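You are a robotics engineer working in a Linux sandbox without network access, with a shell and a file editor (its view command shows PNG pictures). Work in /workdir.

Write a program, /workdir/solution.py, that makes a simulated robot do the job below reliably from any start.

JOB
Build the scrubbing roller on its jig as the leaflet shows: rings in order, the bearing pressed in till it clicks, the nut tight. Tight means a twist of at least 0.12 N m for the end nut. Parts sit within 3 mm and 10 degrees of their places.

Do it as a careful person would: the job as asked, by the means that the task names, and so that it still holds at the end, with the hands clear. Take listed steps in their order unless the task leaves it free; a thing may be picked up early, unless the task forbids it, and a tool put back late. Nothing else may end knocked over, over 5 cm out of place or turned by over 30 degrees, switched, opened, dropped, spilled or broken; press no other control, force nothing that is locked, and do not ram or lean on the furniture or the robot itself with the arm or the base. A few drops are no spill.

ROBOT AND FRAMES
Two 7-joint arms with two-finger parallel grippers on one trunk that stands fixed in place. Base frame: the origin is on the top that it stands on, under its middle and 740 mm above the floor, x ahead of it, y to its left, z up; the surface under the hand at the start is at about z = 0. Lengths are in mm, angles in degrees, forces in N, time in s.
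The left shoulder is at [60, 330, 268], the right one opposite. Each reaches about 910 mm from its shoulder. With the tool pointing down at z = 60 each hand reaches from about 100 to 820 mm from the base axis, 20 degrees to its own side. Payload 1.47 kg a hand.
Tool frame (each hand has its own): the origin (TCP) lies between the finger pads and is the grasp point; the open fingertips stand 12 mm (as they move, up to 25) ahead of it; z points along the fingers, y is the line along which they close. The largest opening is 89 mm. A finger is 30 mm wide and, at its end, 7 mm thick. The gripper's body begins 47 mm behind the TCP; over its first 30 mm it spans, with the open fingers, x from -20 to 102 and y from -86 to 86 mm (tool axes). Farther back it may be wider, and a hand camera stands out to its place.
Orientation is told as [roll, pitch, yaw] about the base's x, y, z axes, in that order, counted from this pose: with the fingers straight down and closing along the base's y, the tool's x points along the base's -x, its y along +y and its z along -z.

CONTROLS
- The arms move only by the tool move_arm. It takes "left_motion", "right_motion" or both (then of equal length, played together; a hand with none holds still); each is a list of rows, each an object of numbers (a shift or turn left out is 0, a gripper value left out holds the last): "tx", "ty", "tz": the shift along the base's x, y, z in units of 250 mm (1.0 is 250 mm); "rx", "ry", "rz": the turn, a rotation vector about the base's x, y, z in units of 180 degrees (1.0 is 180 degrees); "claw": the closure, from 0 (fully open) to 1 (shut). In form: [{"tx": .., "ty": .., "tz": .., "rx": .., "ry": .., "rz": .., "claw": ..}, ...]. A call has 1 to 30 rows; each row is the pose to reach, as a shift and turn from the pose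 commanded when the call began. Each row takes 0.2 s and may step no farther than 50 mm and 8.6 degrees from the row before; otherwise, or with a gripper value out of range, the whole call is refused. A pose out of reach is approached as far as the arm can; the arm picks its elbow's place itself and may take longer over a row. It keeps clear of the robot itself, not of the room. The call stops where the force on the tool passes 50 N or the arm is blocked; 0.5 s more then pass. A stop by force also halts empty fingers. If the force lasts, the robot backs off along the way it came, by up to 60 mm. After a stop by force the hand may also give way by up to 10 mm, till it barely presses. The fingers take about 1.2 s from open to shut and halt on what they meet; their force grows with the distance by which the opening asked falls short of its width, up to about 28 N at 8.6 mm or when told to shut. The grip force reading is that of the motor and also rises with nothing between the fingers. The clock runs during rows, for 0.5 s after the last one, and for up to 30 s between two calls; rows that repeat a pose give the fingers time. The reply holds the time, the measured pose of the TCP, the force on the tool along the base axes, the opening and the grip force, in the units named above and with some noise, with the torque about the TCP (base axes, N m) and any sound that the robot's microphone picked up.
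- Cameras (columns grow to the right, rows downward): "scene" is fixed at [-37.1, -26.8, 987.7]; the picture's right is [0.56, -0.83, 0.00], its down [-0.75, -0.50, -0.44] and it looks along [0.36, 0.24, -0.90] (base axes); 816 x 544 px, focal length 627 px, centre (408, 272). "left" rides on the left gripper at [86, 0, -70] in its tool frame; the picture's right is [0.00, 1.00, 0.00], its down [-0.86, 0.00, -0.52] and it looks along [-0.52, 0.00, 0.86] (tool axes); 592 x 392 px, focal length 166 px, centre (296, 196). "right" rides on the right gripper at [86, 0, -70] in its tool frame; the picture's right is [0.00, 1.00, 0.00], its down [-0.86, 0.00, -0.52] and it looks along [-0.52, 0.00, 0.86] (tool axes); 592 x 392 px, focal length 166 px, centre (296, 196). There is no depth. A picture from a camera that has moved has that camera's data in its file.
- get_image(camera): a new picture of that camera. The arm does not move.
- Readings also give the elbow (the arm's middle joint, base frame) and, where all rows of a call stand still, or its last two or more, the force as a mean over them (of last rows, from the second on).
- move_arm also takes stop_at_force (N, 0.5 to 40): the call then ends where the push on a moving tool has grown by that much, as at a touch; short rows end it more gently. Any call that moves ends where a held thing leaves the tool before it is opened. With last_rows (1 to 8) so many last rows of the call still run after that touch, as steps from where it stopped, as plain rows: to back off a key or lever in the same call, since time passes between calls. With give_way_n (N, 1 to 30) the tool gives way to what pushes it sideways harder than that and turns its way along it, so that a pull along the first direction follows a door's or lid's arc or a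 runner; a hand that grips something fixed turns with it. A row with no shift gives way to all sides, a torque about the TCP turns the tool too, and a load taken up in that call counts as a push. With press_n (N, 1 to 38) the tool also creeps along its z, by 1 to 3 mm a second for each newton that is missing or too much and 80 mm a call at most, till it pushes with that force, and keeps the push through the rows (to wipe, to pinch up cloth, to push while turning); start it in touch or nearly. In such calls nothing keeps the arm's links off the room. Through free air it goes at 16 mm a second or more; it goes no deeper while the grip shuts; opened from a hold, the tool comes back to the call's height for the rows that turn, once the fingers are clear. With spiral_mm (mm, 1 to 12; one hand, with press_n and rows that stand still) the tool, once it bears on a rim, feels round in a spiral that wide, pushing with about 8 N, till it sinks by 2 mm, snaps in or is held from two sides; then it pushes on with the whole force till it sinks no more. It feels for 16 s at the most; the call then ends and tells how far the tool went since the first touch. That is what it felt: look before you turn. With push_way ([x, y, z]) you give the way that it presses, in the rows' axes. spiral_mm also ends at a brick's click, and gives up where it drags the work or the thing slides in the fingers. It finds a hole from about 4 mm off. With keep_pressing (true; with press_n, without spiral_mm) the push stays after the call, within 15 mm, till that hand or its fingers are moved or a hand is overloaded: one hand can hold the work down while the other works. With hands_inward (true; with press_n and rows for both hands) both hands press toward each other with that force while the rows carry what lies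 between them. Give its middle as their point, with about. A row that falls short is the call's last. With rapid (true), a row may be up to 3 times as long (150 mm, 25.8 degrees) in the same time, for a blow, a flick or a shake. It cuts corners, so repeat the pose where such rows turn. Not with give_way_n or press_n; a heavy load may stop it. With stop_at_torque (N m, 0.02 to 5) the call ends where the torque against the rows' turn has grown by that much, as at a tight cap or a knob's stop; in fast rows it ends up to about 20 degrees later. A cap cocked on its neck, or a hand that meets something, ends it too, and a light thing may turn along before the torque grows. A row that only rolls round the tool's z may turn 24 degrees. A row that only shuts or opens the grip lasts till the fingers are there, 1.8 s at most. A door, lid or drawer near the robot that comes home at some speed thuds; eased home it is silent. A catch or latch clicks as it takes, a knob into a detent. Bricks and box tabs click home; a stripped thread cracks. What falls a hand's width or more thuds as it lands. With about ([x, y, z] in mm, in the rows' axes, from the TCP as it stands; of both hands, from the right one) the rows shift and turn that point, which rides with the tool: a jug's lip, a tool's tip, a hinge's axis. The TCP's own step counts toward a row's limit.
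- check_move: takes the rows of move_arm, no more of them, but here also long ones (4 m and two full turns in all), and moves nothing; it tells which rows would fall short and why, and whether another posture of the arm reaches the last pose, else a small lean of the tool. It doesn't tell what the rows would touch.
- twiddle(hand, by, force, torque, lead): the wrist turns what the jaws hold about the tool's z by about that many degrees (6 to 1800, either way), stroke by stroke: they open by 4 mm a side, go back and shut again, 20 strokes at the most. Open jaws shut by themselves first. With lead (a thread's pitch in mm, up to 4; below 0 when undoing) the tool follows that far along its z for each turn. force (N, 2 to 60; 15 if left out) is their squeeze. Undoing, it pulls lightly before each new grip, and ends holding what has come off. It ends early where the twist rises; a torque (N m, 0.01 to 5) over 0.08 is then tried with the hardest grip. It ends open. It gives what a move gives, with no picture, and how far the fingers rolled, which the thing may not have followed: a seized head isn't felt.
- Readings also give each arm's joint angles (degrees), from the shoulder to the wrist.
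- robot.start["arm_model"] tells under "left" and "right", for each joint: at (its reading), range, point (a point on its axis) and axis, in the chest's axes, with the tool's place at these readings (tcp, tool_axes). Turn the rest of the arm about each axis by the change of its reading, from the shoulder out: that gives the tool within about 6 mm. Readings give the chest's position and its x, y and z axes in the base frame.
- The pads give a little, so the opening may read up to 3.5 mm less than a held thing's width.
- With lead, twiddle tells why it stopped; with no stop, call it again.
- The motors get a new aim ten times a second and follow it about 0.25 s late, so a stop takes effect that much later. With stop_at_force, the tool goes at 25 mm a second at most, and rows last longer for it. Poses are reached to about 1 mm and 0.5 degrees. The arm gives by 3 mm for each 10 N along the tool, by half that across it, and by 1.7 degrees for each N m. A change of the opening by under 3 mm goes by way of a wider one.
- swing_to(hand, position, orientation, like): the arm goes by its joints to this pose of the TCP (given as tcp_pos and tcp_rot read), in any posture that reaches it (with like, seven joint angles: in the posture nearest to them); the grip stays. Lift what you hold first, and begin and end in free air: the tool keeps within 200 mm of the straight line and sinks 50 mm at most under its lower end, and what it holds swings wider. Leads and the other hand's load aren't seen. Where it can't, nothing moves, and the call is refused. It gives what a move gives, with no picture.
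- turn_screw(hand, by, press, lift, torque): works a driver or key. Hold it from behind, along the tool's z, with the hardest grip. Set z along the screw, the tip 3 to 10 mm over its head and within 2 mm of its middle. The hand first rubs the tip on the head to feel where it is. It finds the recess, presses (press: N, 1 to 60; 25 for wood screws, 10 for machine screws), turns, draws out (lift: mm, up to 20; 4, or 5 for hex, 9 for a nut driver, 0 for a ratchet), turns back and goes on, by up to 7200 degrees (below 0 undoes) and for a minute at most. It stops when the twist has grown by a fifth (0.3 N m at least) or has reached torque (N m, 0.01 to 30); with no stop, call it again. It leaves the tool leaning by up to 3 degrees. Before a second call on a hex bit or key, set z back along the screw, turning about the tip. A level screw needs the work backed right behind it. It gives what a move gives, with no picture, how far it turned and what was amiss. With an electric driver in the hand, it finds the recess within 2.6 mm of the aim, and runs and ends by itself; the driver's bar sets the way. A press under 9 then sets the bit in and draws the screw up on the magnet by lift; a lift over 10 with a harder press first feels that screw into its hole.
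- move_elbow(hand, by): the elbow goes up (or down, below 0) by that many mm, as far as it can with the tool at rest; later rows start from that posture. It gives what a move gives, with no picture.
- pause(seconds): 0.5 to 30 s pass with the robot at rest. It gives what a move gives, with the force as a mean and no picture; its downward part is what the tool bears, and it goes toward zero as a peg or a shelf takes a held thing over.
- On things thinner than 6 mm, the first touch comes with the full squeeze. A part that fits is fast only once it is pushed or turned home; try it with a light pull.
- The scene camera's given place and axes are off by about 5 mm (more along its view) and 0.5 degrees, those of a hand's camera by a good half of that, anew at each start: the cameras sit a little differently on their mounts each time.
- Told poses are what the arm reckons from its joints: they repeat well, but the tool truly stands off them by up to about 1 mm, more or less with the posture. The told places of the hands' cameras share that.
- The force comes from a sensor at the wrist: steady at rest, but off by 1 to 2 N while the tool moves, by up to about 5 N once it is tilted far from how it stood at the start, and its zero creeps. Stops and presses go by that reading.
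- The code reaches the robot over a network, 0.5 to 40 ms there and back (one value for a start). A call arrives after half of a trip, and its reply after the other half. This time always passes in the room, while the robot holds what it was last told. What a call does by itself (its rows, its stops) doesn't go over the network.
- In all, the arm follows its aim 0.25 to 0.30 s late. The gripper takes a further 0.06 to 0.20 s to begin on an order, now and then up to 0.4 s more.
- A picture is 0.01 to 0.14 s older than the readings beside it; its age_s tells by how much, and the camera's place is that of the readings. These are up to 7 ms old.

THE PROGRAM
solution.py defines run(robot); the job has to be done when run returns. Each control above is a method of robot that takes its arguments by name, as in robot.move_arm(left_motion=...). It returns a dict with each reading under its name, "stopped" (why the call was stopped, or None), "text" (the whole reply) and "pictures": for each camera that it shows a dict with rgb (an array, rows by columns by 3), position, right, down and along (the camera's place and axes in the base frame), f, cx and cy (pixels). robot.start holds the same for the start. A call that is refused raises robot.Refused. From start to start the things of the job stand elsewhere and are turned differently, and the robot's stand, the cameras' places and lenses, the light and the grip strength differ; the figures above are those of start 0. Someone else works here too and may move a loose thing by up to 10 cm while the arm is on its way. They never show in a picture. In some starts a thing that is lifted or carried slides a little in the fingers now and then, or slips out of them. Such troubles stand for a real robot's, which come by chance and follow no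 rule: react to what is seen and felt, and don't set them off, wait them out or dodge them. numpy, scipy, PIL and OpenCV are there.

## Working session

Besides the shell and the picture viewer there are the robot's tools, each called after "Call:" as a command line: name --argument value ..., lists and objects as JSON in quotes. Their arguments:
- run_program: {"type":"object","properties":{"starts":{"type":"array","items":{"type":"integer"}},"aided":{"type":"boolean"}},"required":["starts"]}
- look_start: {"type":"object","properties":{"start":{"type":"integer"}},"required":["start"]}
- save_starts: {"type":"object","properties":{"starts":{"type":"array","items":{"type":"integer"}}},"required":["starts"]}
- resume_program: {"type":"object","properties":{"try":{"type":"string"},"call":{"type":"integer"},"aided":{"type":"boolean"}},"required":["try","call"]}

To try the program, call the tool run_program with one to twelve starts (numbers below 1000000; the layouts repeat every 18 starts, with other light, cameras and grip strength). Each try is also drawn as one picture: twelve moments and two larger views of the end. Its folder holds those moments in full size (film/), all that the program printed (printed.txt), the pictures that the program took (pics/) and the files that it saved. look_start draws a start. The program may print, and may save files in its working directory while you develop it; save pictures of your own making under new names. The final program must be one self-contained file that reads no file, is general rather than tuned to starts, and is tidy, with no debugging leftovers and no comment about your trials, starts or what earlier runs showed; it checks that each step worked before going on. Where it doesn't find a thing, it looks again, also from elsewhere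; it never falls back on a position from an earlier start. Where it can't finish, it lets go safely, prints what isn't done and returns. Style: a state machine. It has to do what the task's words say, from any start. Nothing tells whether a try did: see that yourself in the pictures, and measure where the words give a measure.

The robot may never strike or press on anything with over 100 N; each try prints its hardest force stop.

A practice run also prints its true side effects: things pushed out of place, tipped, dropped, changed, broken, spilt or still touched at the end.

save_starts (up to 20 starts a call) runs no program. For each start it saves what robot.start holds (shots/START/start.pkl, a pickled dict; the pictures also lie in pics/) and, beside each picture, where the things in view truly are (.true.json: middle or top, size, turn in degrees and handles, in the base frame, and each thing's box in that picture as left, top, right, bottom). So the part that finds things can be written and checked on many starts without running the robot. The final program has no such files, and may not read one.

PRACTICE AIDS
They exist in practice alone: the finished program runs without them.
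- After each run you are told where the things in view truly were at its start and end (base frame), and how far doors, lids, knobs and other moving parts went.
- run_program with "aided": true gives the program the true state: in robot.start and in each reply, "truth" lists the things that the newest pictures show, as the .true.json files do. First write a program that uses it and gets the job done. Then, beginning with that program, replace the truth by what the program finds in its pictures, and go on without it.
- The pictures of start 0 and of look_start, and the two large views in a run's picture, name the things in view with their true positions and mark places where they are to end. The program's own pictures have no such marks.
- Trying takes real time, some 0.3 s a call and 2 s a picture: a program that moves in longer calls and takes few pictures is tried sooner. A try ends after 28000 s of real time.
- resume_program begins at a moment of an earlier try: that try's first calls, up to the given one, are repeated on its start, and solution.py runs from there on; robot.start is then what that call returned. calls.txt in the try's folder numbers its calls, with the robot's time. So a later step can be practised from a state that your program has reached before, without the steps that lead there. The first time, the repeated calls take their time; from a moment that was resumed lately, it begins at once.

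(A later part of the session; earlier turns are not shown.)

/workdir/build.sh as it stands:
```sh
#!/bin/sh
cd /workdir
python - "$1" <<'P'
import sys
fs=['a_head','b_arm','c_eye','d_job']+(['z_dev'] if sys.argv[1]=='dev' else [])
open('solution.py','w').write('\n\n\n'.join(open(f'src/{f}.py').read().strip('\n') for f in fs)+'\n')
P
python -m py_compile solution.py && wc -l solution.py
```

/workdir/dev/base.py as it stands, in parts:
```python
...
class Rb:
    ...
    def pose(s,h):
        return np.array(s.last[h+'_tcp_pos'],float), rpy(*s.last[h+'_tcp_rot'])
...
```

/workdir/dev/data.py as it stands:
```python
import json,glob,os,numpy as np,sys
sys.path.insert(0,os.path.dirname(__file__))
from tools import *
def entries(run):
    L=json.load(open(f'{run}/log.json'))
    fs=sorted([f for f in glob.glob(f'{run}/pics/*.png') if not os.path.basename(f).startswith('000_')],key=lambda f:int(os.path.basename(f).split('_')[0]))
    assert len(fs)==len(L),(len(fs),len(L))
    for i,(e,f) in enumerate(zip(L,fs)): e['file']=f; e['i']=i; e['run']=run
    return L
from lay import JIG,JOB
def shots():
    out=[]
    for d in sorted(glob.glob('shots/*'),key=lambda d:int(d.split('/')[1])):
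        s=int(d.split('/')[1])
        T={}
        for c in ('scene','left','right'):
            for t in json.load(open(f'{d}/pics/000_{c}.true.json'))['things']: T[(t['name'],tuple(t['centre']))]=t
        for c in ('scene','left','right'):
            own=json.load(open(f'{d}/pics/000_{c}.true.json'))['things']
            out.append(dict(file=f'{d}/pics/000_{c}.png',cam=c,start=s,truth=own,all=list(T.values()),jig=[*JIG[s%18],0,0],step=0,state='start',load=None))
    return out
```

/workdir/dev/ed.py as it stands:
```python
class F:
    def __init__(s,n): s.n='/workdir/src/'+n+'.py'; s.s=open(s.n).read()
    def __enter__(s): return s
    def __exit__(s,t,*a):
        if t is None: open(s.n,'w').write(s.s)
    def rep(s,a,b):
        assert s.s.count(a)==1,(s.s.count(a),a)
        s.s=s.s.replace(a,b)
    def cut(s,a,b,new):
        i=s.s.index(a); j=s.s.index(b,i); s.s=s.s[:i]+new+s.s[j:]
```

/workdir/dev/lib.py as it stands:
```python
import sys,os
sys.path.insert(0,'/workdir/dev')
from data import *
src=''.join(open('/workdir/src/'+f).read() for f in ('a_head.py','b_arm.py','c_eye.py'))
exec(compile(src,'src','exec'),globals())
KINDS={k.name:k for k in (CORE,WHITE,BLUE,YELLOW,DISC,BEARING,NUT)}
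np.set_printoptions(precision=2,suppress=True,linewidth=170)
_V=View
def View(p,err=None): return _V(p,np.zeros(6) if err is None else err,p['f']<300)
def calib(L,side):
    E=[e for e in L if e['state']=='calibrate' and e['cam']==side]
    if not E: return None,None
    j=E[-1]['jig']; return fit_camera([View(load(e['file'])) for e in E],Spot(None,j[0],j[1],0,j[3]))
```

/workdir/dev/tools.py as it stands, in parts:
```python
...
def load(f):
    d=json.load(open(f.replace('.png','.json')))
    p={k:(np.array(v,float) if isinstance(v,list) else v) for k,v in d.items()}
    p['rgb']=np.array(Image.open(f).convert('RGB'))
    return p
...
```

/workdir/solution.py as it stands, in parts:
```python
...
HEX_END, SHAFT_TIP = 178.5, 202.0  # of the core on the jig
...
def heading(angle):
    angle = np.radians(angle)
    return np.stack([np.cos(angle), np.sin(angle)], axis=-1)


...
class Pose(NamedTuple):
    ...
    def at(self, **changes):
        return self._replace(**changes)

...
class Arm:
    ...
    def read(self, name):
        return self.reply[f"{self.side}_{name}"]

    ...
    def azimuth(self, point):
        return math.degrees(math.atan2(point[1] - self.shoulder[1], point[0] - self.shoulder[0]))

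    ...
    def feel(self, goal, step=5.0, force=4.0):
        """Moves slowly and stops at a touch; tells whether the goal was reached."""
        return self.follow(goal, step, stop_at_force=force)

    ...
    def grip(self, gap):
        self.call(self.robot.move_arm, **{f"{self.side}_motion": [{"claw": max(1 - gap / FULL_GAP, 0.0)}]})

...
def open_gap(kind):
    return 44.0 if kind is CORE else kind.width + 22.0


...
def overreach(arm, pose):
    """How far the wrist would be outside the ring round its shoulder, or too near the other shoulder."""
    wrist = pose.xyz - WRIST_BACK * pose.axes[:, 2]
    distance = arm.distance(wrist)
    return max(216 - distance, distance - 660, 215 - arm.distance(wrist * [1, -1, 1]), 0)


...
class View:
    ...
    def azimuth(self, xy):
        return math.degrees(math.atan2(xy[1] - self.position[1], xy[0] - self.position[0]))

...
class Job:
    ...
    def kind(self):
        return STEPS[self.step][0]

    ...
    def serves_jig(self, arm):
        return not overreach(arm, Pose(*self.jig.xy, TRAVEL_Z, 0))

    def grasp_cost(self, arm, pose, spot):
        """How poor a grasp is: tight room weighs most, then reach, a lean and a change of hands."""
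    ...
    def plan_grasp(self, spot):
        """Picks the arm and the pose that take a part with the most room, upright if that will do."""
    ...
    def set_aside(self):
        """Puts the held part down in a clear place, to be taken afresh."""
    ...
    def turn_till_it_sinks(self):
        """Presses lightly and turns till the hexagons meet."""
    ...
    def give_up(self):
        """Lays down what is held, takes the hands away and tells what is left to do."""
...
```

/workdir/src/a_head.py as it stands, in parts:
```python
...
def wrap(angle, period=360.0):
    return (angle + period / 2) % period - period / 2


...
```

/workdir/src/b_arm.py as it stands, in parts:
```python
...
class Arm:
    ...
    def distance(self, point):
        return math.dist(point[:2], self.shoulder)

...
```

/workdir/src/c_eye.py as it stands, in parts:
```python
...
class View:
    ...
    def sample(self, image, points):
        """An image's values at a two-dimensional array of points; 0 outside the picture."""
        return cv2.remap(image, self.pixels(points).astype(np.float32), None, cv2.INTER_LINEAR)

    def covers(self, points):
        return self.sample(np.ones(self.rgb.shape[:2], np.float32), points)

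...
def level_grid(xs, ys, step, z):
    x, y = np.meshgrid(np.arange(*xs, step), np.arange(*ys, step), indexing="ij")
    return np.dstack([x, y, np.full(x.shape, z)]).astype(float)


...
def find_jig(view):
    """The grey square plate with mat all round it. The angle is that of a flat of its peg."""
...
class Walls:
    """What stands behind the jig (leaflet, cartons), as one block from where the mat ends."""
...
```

```bash
cd /workdir; python - <<'P'
import sys; sys.path.insert(0,'dev')
from ed import F
with F('c_eye') as f:
    f.cut('''    @functools.cached_property
    def colours(self):''','''        mat = (np.hypot''','''    def mat_tint(self, tint):
        """The tint of the green mat: that of the least red of the large patches on the table."""
        grid = level_grid((80, 520), (-700, 700), 8, 0)
        table = self.sample(tint, grid)[self.covers(grid) > 0.99]
        if not len(table):
            return np.zeros(3)
        near = table[:, 0] <= np.percentile(table[:, 0], 30)
        for _ in range(2):
            distances = np.linalg.norm(table[:, :2] - np.median(table[near, :2], axis=0), axis=1)
            near = distances < distances.min() + 0.06
        return np.median(table[near], axis=0)

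    @functools.cached_property
    def colours(self):
        """Masks by colour, judged against the mat so that light and cast drop out."""
        logs = np.log(self.smooth + 3)
        tint = np.dstack([logs[..., 0] - logs[..., 1], logs[..., 2] - logs[..., 1], logs[..., 1]])
        red, blue, light = np.moveaxis(tint - self.mat_tint(tint), 2, 0)
''')
P
cat > /tmp/cast3.py <<'P'
import sys; sys.path.insert(0,'dev')
from lib import *
from multiprocessing import Pool
def f(e):
    v=View(load(e['file']))
    logs=np.log(v.smooth+3); tint=np.dstack([logs[...,0]-logs[...,1],logs[...,2]-logs[...,1],logs[...,1]])
    return v.mat_tint(tint)
if __name__=='__main__':
    E=[]
    for r in sorted(glob.glob('runs/025_*')+glob.glob('runs/022_*')+glob.glob('runs/021_*')):
        try: E+=entries(r)
        except Exception as x: print(r,x)
    R=Pool(2).map(f,E,20)
    G={}
    for e,m in zip(E,R): G.setdefault((e['run'],e['cam']),[]).append((e,m))
    for k,g in G.items():
        A=np.array([m for e,m in g]); med=np.median(A,0)
        for e,m in g:
            if np.abs(m-med)[:2].max()>0.03 or abs(m[2]-med[2])>0.25: print(e['file'],e['state'],m,med)
    A=np.array([np.median([m for e,m in g],0) for g in G.values()]); print(A.min(0),A.max(0),len(E))
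P
python /tmp/cast3.py | cut -c1-200 | head -30; ls dev
```

```text
runs/021_start25/pics/356_left.png close_in [-0.33  0.3   3.55] [-0.15 -0.1   4.86]
runs/022_start36/pics/241_left.png line_up [-0.25  0.1   4.51] [-0.12 -0.2   4.81]
runs/022_start36/pics/145_right.png line_up [-0.14 -0.08  4.69] [-0.12 -0.19  4.9 ]
runs/022_start40/pics/175_left.png line_up [-0.18  0.08  4.45] [-0.12 -0.12  4.79]
runs/022_start44/pics/159_left.png line_up [-0.2   0.04  4.68] [-0.16 -0.08  4.92]
runs/025_start40/pics/195_left.png line_up [-0.16  0.04  4.52] [-0.12 -0.12  4.82]
runs/025_start43/pics/333_left.png close_in [-0.43  0.34  3.77] [-0.15 -0.12  4.9 ]
runs/025_start45/pics/145_right.png line_up [-0.15  0.04  4.57] [-0.12 -0.09  4.8 ]
runs/025_start45/pics/191_right.png line_up [-0.15  0.05  4.6 ] [-0.12 -0.09  4.8 ]
runs/025_start46/pics/142_left.png line_up [-0.22  0.1   4.64] [-0.16 -0.1   4.86]
runs/025_start54/pics/228_left.png line_up [-0.44  0.25  4.64] [-0.34  0.03  4.95]
[-0.34 -0.22  4.61] [0.05 0.03 5.  ] 2943
angles.py
base.py
brief.sh
data.py
e1.py
e10.py
e2.py
e3.py
e4.py
e5.py
e6.py
e7.py
e8.py
e9.py
ed.py
ev_coarse.py
ev_find.py
ev_height.py
ev_measure.py
exp_posture.py
lay.py
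lib.py
m0.py
mont.py
tools.py
why.py
x.py
```

```bash
cd /workdir; python - <<'P'
import pickle,numpy as np
R=pickle.load(open('/tmp/cast.pkl','rb'))
A=np.array([r[3][0][1:] for r in R]); g=A[:,1]+0.6*A[:,0]; print(np.percentile(g,[0,1,50,99,100]))
import sys; sys.path.insert(0,'dev')
from ed import F
with F('c_eye') as f:
    f.cut('''    def mat_tint(self, tint):''','''        if not len(table):''','''    def mat_tint(self, tint):
        """The tint of the mat: of what is greenish on the table under warm or cool light, the least red."""
        grid = level_grid((80, 520), (-700, 700), 8, 0)
        table = self.sample(tint, grid)[self.covers(grid) > 0.99]
        table = table[0.6 * table[:, 0] + table[:, 1] < -0.08]
''')
P
python /tmp/cast3.py | cut -c1-200 | head -30; cat dev/ev_find.py
```

```text
[-0.2752665  -0.26160296 -0.2122737  -0.16737776 -0.14152022]
[-0.34 -0.22  4.61] [0.05 0.03 5.  ] 2943
import sys,time,collections; sys.path.insert(0,'dev')
from lib import *
E=[]
for a in sys.argv[1:]:
    E+=shots() if a=='shots' else [e for e in entries(a) if e['state'] in('survey','search','approach','calibrate','recover') and (e['cam']=='scene' or e['tcp'][2]>200) and e['truth']]
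C=collections.Counter(); S=collections.defaultdict(list); bad=[];miss=[]; t0=time.time()
for e in E:
    p=load(e['file']); v=View(p); jig=Spot(None,*(e['jig'] or E[E.index(e)+1]['jig'])[:2])
    T=[t for t in e.get('all',e['truth']) if t['name'] in KINDS and t['foot_top_z'][0]<10]
    sp=find_parts(v,jig,STEPS[e['step']][1])
    for s in sp:
        t=min(T,key=lambda t:math.dist(t['centre'][:2],s.xy)); d=math.dist(t['centre'][:2],s.xy)
        if d<25 and t['name']==s.kind.name: C[s.kind.name,'ok']+=1; S[s.kind.name].append([0,0,d])
        else:
            C[s.kind.name,t['name'] if d<25 else 'false']+=1; bad.append((p,s.xy,f"{s.kind.name[-4:]} {e['cam'][0]}{e.get('start',e.get('i'))}"))
    for t in e['truth']:
        if t['name'] in KINDS and t['foot_top_z'][0]<10 and math.dist(t['centre'][:2],v.position[:2])<1.2*v.position[2] and (np.abs(v.pixels(np.array(t['centre']))-v.centre)<v.centre-22).all() and not any(math.dist(s.xy,t['centre'][:2])<25 for s in sp):
            C[t['name'],'miss']+=1; miss.append((p,t['centre'][:2],f"{t['name'][-9:]} {e['cam'][0]}{e.get('start',e.get('i'))}"))
print(len(E),(time.time()-t0)/len(E))
for k in sorted(C): print(k,C[k],end='; ')
print()
for k,a in S.items(): print(k,np.percentile(np.array(a)[:,0],[0,5,25,50]),np.percentile(np.array(a)[:,1],[0,5,25,50]),np.percentile(np.array(a)[:,2],[50,95]))
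for name,B in (('bad',bad),('miss',miss)):
    ims=[]
    for p,xy,txt in B[:60]:
        im=top(p,[*xy,11],60,1.0); cv2.putText(im,txt,(1,10),0,0.35,(255,0,255)); ims.append(im)
    if ims: tile(ims,10,f'v/{name}.png')
```

```bash
cd /workdir; time python dev/ev_find.py shots 2>&1 | tail -12; cat > /tmp/j.py <<'P'
import sys; sys.path.insert(0,'dev')
from lib import *
n=0
for e in shots():
    if e['cam']!='scene': continue
    v=View(load(e['file'])); j=find_jig(v); n+=1
    if j is None or math.dist(j.xy,e['jig'][:2])>16 or abs(wrap(j.angle,180))>5: print(e['start'],j and np.round(j[1:],1),e['jig'],end=' | ')
print(n)
P
python /tmp/j.py
```

```text
348 0.2937842347156042
('blue brush ring', 'false') 5; ('blue brush ring', 'miss') 26; ('blue brush ring', 'ok') 980; ('climbing ring', 'miss') 8; ('climbing ring', 'ok') 482; ('end disc', 'false') 1; ('end disc', 'miss') 5; ('end disc', 'ok') 293; ('end disc', 'roller core') 1; ('end nut', 'false') 1; ('end nut', 'miss') 6; ('end nut', 'ok') 315; ('roller bearing', 'miss') 6; ('roller bearing', 'ok') 251; ('roller core', 'false') 42; ('roller core', 'miss') 4; ('roller core', 'ok') 258; ('roller core', 'roller bearing') 1; ('yellow brush ring', 'false') 2; ('yellow brush ring', 'miss') 7; ('yellow brush ring', 'ok') 456; 
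climbing ring [0. 0. 0. 0.] [0. 0. 0. 0.] [ 5.85 14.14]
yellow brush ring [0. 0. 0. 0.] [0. 0. 0. 0.] [ 5.15 16.37]
end nut [0. 0. 0. 0.] [0. 0. 0. 0.] [ 6.08 16.28]
blue brush ring [0. 0. 0. 0.] [0. 0. 0. 0.] [ 5.15 15.82]
end disc [0. 0. 0. 0.] [0. 0. 0. 0.] [ 5.15 15.21]
roller bearing [0. 0. 0. 0.] [0. 0. 0. 0.] [ 5.41 15.51]
roller core [0. 0. 0. 0.] [0. 0. 0. 0.] [ 4.61 15.63]
10 [334.2 204.    0.    0. ] [350, 200, 0, 0] | 130 [337.4  71.6   0.    0. ] [350, 50, 0, 0] | 317 [ 335.8 -309.     0.     0. ] [350, -300, 0, 0] | 329 [292.4  24.4   0.    0. ] [300, 50, 0, 0] | 331 [335.6 211.    0.    0. ] [350, 200, 0, 0] | 344 [343.4 116.4   0.    0. ] [350, 100, 0, 0] | 365 [320.   56.8   0.    0. ] [300, 50, 0, 0] | 370 None [350, 200, 0, 0] | 371 [ 339.8 -316.8    0.     0. ] [350, -300, 0, 0] | 373 [ 360.6 -185.6    0.     0. ] [350, -200, 0, 0] | 116
real	1m43.959s
user	1m42.758s
sys	0m3.547s
```

```bash
cd /workdir; grep -n -B3 -A3 "^Setback" runs/025_start49/dev.txt | cut -c1-200 | sed 's/stopped in row//' ; for s in 45 47; do grep -n -B7 "^Setback" runs/025_start$s/dev.txt | cut -c1-220; done; grep -c leant runs/025*/dev.txt | grep -v :0; grep -c swing_to runs/025*/dev.txt | grep -v :0
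```

```text
186-[3] carry   
187-    303 r [298.5, -359.3, 258.0] [0.2, -0.1, 173.4] F [0.3, 0.0, -0.3] gap 56.9 J3 6   
188-    305 r [344.6, -260.8, 258.7] [0.0, 0.1, -157.9] F [0.1, 0.1, 0.0] gap 0.0 J3 12   ['heard: thud', ' 8 (right hand): the held thing left the tool; the commanded pose is now the me
189:Setback: the yellow brush ring slipped out of the hand.
190-[3] recover   
191-    307 r [344.6, -262.0, 258.6] [0.0, 0.1, -157.8] F [0.3, 0.2, 0.1] gap 78.0 J3 12   
192-[3] inspect   
--
265-[5] carry   
266-    402 r [154.7, -17.3, 258.3] [0.0, -0.1, -107.1] F [0.3, 0.0, -0.1] gap 56.9 J3 34   
267-    406 r [334.7, -165.7, 258.0] [0.0, 0.0, -133.2] F [0.6, -0.3, 0.0] gap 0.0 J3 16   ['heard: thud', ' 13 (right hand): the held thing left the tool; the commanded pose is now the 
268:Setback: the blue brush ring slipped out of the hand.
269-[5] recover   
270-    408 r [334.0, -164.4, 257.7] [0.0, -0.1, -133.0] F [0.1, -0.1, -0.1] gap 78.5 J3 16   
271-[5] inspect   
--
389-[8] carry   
390-    571 r [180.2, -120.1, 258.3] [-0.1, 0.1, -119.4] F [0.2, -0.2, -0.3] gap 57.6 J3 23   
391-    573 r [279.9, -147.0, 257.7] [-0.3, -0.4, -146.3] F [0.0, -0.5, -0.2] gap 0.0 J3 22   ['heard: thud', ' 8 (right hand): the held thing left the tool; the commanded pose is now th
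392:Setback: the climbing ring slipped out of the hand.
393-[8] recover   
394-    575 r [279.7, -146.5, 258.7] [-0.3, -0.4, -146.3] F [0.0, -0.3, -0.1] gap 79.2 J3 22   
395-[8] inspect   
--
425-    612 r [352.2, -199.1, 197.7] [0.3, 0.2, -162.4] F [0.3, 0.0, 0.2] gap 79.2 J3 23   
426-[8] check   (real 397s)
427-    pic#78 right 
428:Setback: the climbing ring does not sit in its place.
429-[8] recover   
430-    613 r [352.2, -199.1, 197.7] [0.3, 0.2, -162.4] F [0.2, -0.1, 0.3] gap 79.2 J3 23   
431-    614 r [351.9, -198.7, 258.7] [0.4, 0.1, -162.4] F [0.0, 0.0, 0.2] gap 79.2 J3 20   
95-[1] close_in   
96-    165 r [192.1, -275.3, 100.0] [-0.2, -22.1, -141.5] F [-0.2, 0.4, 0.6] gap 79.6 J3 0  {'stop_at_force': 5} 
97-    pic#20 right 
98-    166 r [195.8, -275.1, 100.0] [-0.2, -22.1, -141.5] F [-0.7, -0.1, 0.4] gap 79.6 J3 -1  {'stop_at_force': 4.0} 
99-    169 r [196.4, -274.7, 27.0] [0.3, -21.9, -141.7] F [-0.4, -0.1, 0.6] gap 79.6 J3 0  {'stop_at_force': 5} 
100-[1] take  [196.5, -274.7, 0.0, 35.0] 
101-    172 r [196.3, -274.6, 28.3] [0.2, -21.9, -141.6] F [-1.0, -0.2, 5.1] gap 0.0 J3 0   
102:Setback: the jaws did not close well on the climbing ring.
135-[3] choose   
136-[3] approach  [507.5, -22.0, 0.0, 0.0] 
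137-    186 r [350.4, -299.6, 257.5] [0.1, -0.1, -157.0] F [0.1, 0.0, -0.2] gap 78.8 J3 0   
138-    189 r [507.5, -22.5, 258.2] [0.0, 21.8, -85.8] F [0.6, -0.2, -0.2] gap 78.8 J3 0   
139-    pic#24 right 
140-[3] close_in   
141-    197 r [508.4, -24.6, 85.8] [0.2, 21.8, -85.7] F [0.3, -0.5, 0.8] gap 78.8 J3 4  {'stop_at_force': 5} ['stopped in row 20 (right hand): the force on the tool changed by as much as was asked; the commanded pose now
142:Setback: the hand met something on its way to the yellow brush ring.
runs/025_start40/dev.txt:1
runs/025_start43/dev.txt:1
runs/025_start46/dev.txt:1
runs/025_start48/dev.txt:2
runs/025_start49/dev.txt:1
runs/025_start51/dev.txt:4
runs/025_start52/dev.txt:1
runs/025_start53/dev.txt:2
runs/025_start54/dev.txt:1
```

View /workdir/v/bad.png

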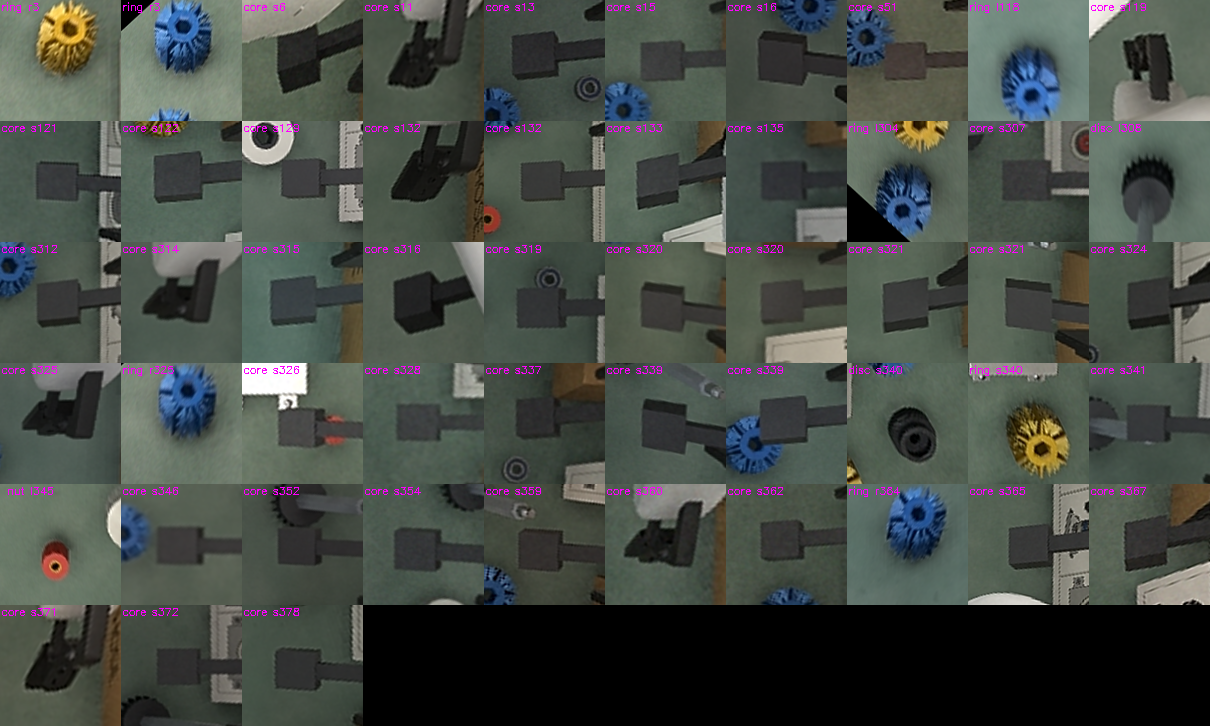

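```bash
cd /workdir; sed -n 143,166p runs/025_start47/dev.txt | cut -c1-150; sed -n 396,445p runs/025_start49/dev.txt | cut -c1-170; cat > /tmp/w.py <<'P'
import sys; sys.path.insert(0,'dev')
from lib import *
L=entries('runs/025_start47')
p=load(L[0]['file']); v=View(p); jig=find_jig(v); print(jig)
W=Walls(v,jig)
for x in (480,510,540,570): print(x,[int(W.distance(np.array([[x,y,0.]]))[0]) for y in range(-200,101,25)])
a=p['rgb']; b=load(L[25]['file'])['rgb']; im=np.zeros((544,816+592,3),np.uint8); im[:,:816]=a; im[:392,816:]=b
cv2.imwrite('v/m.png',im[...,::-1])
P
python /tmp/w.py
```

```text
[3] recover   
    199 r [508.1, -24.7, 85.6] [0.2, 21.8, -85.8] F [-0.6, -2.0, 2.8] gap 78.8 J3 4   
    200 r [507.4, -24.7, 256.8] [-0.3, 22.0, -85.5] F [0.4, -0.2, -0.6] gap 78.8 J3 2   
    pic#25 right 
[3] find yellow brush ring  
[3] choose   
[3] approach  [505.0, -24.5, 0.0, 0.0] 
    202 r [507.4, -24.7, 257.4] [-0.3, 22.0, -85.5] F [0.7, -0.1, 0.0] gap 78.8 J3 2   
    206 r [502.4, -23.0, 258.3] [-0.3, -14.0, 154.6] F [0.1, -0.3, 0.1] gap 78.8 J3 -3   
    pic#26 right 
[3] close_in   
    206 r [504.5, -19.7, 257.4] [-0.1, -14.1, 154.7] F [0.2, 0.2, -0.3] gap 78.8 J3 -3  {'stop_at_force': 4.0} 
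    214 r [504.6, -21.2, 87.1] [-0.1, -14.1, 154.7] F [0.4, 0.0, -0.3] gap 78.8 J3 -4  {'stop_at_force': 5} 
    pic#27 right 
    217 r [503.9, -21.0, 25.9] [-0.1, -13.8, 154.4] F [-0.4, 0.1, -0.1] gap 78.8 J3 -3  {'stop_at_force': 5} 
[3] take  [506.5, -22.6, 0.0, 17.0] 
    219 r [504.0, -21.3, 25.9] [-0.1, -13.7, 154.4] F [0.3, 0.1, -0.2] gap 56.4 J3 -3   
[3] set_aside   
    220 r [503.1, -21.3, 257.4] [0.2, -13.9, 154.3] F [0.2, 0.3, -1.0] gap 56.4 J3 -4   
    226 r [461.7, -120.8, 257.8] [0.0, -13.9, -32.3] F [0.1, -0.6, -0.6] gap 56.4 J3 6   
    234 r [462.1, -120.5, 51.0] [0.0, -13.8, -32.4] F [0.0, -0.3, -0.5] gap 56.4 J3 4  {'stop_at_force': 4.0} 
    237 r [462.4, -120.7, 26.4] [0.0, -13.8, -32.4] F [-0.2, -0.4, 0.7] gap 56.4 J3 0  {'stop_at_force': 4.0} ['stopped in row 10 (right hand): the fo
    238 r [462.4, -120.7, 26.3] [0.0, -13.8, -32.4] F [-0.1, -0.5, -0.6] gap 78.5 J3 0   
    240 r [461.8, -120.9, 257.5] [0.0, -13.9, -32.4] F [0.6, -0.8, 0.0] gap 78.5 J3 5   
    577 r [350.5, -198.4, 258.7] [0.0, -0.1, -95.1] F [0.0, -0.2, -0.1] gap 79.2 J3 6   
    pic#72 right 
    581 r [350.6, -199.1, 182.3] [-0.2, 0.2, -95.8] F [0.2, -0.1, 0.1] gap 79.2 J3 6  {'stop_at_force': 4.0} 
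    pic#73 right 
    582 r [350.9, -198.5, 257.9] [0.1, 0.3, -95.8] F [-0.1, -0.1, 0.0] gap 79.2 J3 5   
[8] find climbing ring  
[8] choose   
[8] approach  [215.0, -111.6, 0.0, 0.0] 
    583 r [351.1, -198.5, 257.8] [0.0, 0.2, -95.8] F [-0.1, -0.3, 0.1] gap 79.2 J3 5   
    585 r [214.6, -111.4, 257.2] [0.0, 0.0, -125.1] F [0.8, -0.2, 0.0] gap 79.2 J3 25   
    pic#74 right 
[8] close_in   
    593 r [217.0, -111.6, 63.4] [0.0, 0.0, -125.2] F [-0.1, -0.2, 0.3] gap 79.2 J3 40  {'stop_at_force': 5} 
    pic#75 right 
    596 r [218.5, -110.6, 22.7] [0.0, 0.0, -125.2] F [0.2, -0.2, 0.0] gap 79.2 J3 45  {'stop_at_force': 5} 
    pic#76 right 
[8] take  [217.5, -110.8, 0.0, 17.0] 
    598 r [218.4, -110.7, 23.1] [0.0, 0.0, -125.2] F [0.1, -0.1, 0.1] gap 57.1 J3 45   
[8] carry   
    601 r [217.5, -110.6, 258.3] [0.0, 0.0, -125.2] F [0.0, -0.2, -0.2] gap 57.1 J3 26   
    603 r [351.3, -199.2, 258.1] [0.0, -0.1, -171.9] F [0.2, -0.3, 0.3] gap 57.1 J3 22   
[8] line_up   
    pic#77 right [([-1.4, 0.6, 15.1], 0, 21)]
[8] fit_ring  [-1.2, -0.4, 0.0, 201.9, 350.9, -198.9] 
    605 r [351.8, -198.9, 231.2] [0.0, 0.3, -170.5] F [0.2, -0.2, 0.2] gap 57.1 J3 23  {'stop_at_force': 4.0} 
    608 r [353.0, -198.8, 201.8] [0.1, 0.1, -170.3] F [-0.2, -0.2, 0.4] gap 57.1 J3 24  {'stop_at_force': 4.0} ['stopped in row 13 (right hand): the force on the tool cha
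    609 r [352.2, -199.1, 198.2] [0.1, 0.1, -164.4] F [-0.5, -0.5, 1.2] gap 57.1 J3 23  {'press_n': 4, 'stop_at_torque': 0.12} 
    610 r [352.2, -199.2, 198.0] [-0.3, 0.0, -162.3] F [-1.0, -0.3, 2.7] gap 57.1 J3 22  {'press_n': 4, 'stop_at_torque': 0.12} 
    611 r [352.2, -199.2, 197.7] [-0.2, 0.1, -162.4] F [-0.4, -0.4, 0.1] gap 57.1 J3 22  {'stop_at_force': 4.0} ['stopped in row 2 (right hand): the force on the tool cha
    612 r [352.2, -199.1, 197.7] [0.3, 0.2, -162.4] F [0.3, 0.0, 0.2] gap 79.2 J3 23   
[8] check   (real 397s)
    pic#78 right 
Setback: the climbing ring does not sit in its place.
[8] recover   
    613 r [352.2, -199.1, 197.7] [0.3, 0.2, -162.4] F [0.2, -0.1, 0.3] gap 79.2 J3 23   
    614 r [351.9, -198.7, 258.7] [0.4, 0.1, -162.4] F [0.0, 0.0, 0.2] gap 79.2 J3 20   
[8] inspect   
    616 r [351.3, -199.0, 258.1] [0.0, -0.2, 144.4] F [0.2, 0.0, 0.1] gap 79.2 J3 29   
    pic#79 right 
[8] grope   
    618 r [351.0, -198.7, 227.7] [0.0, -0.2, 144.6] F [0.2, 0.0, 0.5] gap 79.2 J3 31  {'stop_at_force': 5} 
    620 r [351.1, -199.2, 197.8] [0.1, -0.2, 144.6] F [-0.1, -0.3, 0.4] gap 79.2 J3 33  {'stop_at_force': 4.0} 
    622 r [350.9, -199.4, 198.0] [0.2, 0.1, 144.5] F [-0.4, -0.7, 0.2] gap 58.1 J3 33   
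[8] set_aside   
    623 r [350.6, -198.7, 258.4] [0.2, 0.1, 144.5] F [0.2, 0.0, 0.0] gap 58.1 J3 29   
    625 r [439.2, -59.5, 257.5] [0.2, 0.0, 140.4] F [-0.2, 0.3, -0.4] gap 58.1 J3 51   
    635 r [440.4, -58.7, 48.5] [0.2, -0.1, 140.4] F [-0.1, -0.3, -0.1] gap 58.1 J3 43  {'stop_at_force': 4.0} 
    638 r [440.0, -59.3, 23.6] [0.2, -0.1, 140.4] F [-0.3, -0.4, 0.8] gap 58.1 J3 39  {'stop_at_force': 4.0} ['stopped in row 10 (right hand): the force on the tool chang
    639 r [440.1, -59.4, 23.5] [0.2, -0.1, 140.4] F [0.2, -0.3, 0.1] gap 79.7 J3 39   
    641 r [440.0, -59.0, 257.1] [-0.4, 0.1, 140.4] F [0.0, -0.5, 0.0] gap 79.7 J3 50   
Spot(kind=None, x=np.float64(358.2), y=np.float64(-313.4), z=np.float64(0.0), angle=0)
480 [68, 68, 71, 78, 64, 42, 19, -2, -16, -23, -16, -6, 8]
510 [38, 38, 42, 51, 66, 57, 39, 24, 13, 9, 14, 22, 33]
540 [8, 8, 13, 27, 45, 61, 47, 37, 32, 32, 36, 36, 36]
570 [-25, -22, -14, 9, 32, 40, 22, 10, 0, 1, 6, 6, 6]
```

View /workdir/v/m.png

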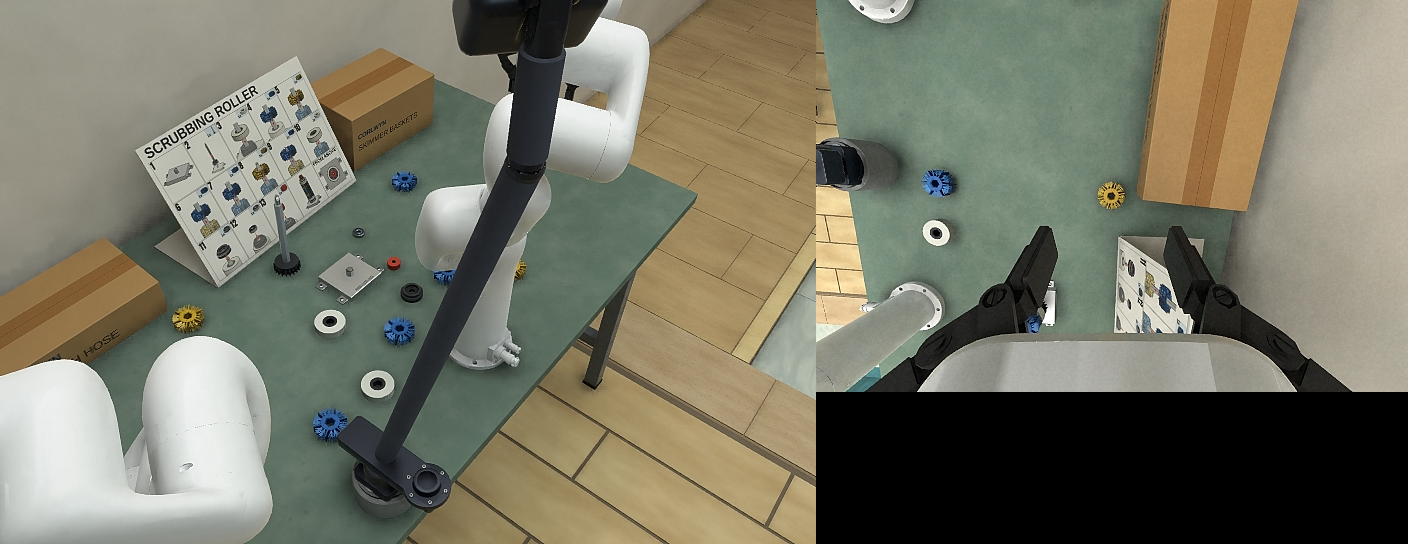

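```bash
cd /workdir; python - <<'P'
import sys; sys.path.insert(0,'dev')
from ed import F
with F('c_eye') as f:
    f.rep('''        taken = cv2.morphologyEx(taken, cv2.MORPH_OPEN, cv2.getStructuringElement(cv2.MORPH_ELLIPSE, (21, 21)))
''','''        large = cv2.morphologyEx(taken, cv2.MORPH_OPEN, cv2.getStructuringElement(cv2.MORPH_ELLIPSE, (21, 21)))
        taken &= cv2.dilate(large, np.ones((7, 7)))  # gives the corners back
''')
with F('d_job') as f:
    f.rep('''        self.bad_grasps, self.bad_spots = [], []
''','''        self.bad_grasps, self.bad_spots, self.put_downs = [], [], []
''')
    f.cut('''    def grasp_cost(self''','''    def plan_grasp(self''','''    def grasp_cost(self, arm, pose, spot):
        """How poor a grasp is. One that leans or is by the far hand means putting the part down again."""
        room, beyond = self.room(pose, open_gap(spot.kind), spot), overreach(arm, pose)
        twist = pose.yaw - arm.azimuth(spot.xy) + 180
        failures = sum(side == arm.side and bad.lean == pose.lean and math.dist(bad.xy, pose.xy) < 25
                       and abs(bad.yaw - pose.yaw) < 35 for side, bad in self.bad_grasps)
        detours = bool(pose.lean) + (not self.serves_jig(arm))
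        return (3 * max(22 - room, 0) + 12 * max(5 - room, 0) + (50 + 3 * beyond) * bool(beyond)
                + 80 * failures + (35 + 100 * len(self.put_downs)) * detours + abs(pose.lean)
                + 6 * (arm is not self.arm) + 0.03 * abs(twist) + 0.02 * arm.distance(spot.xy))

''')
    f.rep('''        """A clear place on the mat from which an upright hand can bring the held part to the jig, and the pose there."""''',
          '''        """A clear place on the mat from which an upright hand can bring the part to the jig, and the pose there."""''')
    f.rep("for spot in self.bad_spots]\n            room","for spot in self.bad_spots + self.put_downs]\n            room")
    f.rep('''        self.spots.append(spot)
        self.target = spot
''','''        self.spots.append(spot)
        self.put_downs.append(spot)
        self.target = spot
''')
    f.rep('''        if self.foot > HEX_END - 8:
            self.turn_till_it_sinks()
            arm.feel(arm.pose.at(z=self.release_height + kind.hold))
''','''        for _ in range(2):
            if self.foot > HEX_END - 8:
                self.turn_till_it_sinks()
                arm.feel(arm.pose.at(z=self.release_height + kind.hold))
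''')
P
./build.sh; awk 'length>118{print FILENAME": "FNR": "length}' solution.py; python -m pyflakes solution.py 2>&1 | head; python - <<'P'
import re
s=open('/workdir/solution.py').read()
for n in sorted(set(re.findall(r'def (\w+)',s)+re.findall(r'\b([A-Z][A-Z_]{2,})\b',s))):
    if len(re.findall(r'\b'+n+r'\b',s))<2: print('once:',n)
P
```

```text
1365 solution.py
solution.py: 537: 120
solution.py: 1358: 123
python3.13: No module named pyflakes
once: BORDER_CONSTANT
once: INTER_LINEAR
once: MORPH_ELLIPSE
once: MORPH_OPEN
```

```bash
cd /workdir; python - <<'P'
import sys; sys.path.insert(0,'dev')
from ed import F
with F('d_job') as f:
    f.cut('''    def give_up(self):''','''        print("Giving up.''','''    def give_up(self):
        """Lays down what is held, takes the hands away and tells what is left to do."""
        def let_go():
            if self.arm.load:
                self.set_aside()
            self.arm.grip(open_gap(self.kind))

        for action in (let_go, *(arm.park for arm in self.arms)):
            with contextlib.suppress(Setback, self.robot.Refused):
                action()
''')
with F('c_eye') as f:
    f.rep('''    return [jig.xy + x * heading(jig.angle) + y * heading(jig.angle + 90) for x in (-27.5, 27.5) for y in (-54.5, 54.5)]''',
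'''    along, across = heading(jig.angle), heading(jig.angle + 90)
    return [jig.xy + x * along + y * across for x in (-27.5, 27.5) for y in (-54.5, 54.5)]''')
P
./build.sh; awk 'length>118{print FILENAME": "FNR": "length}' solution.py
```

```text
1370 solution.py
```

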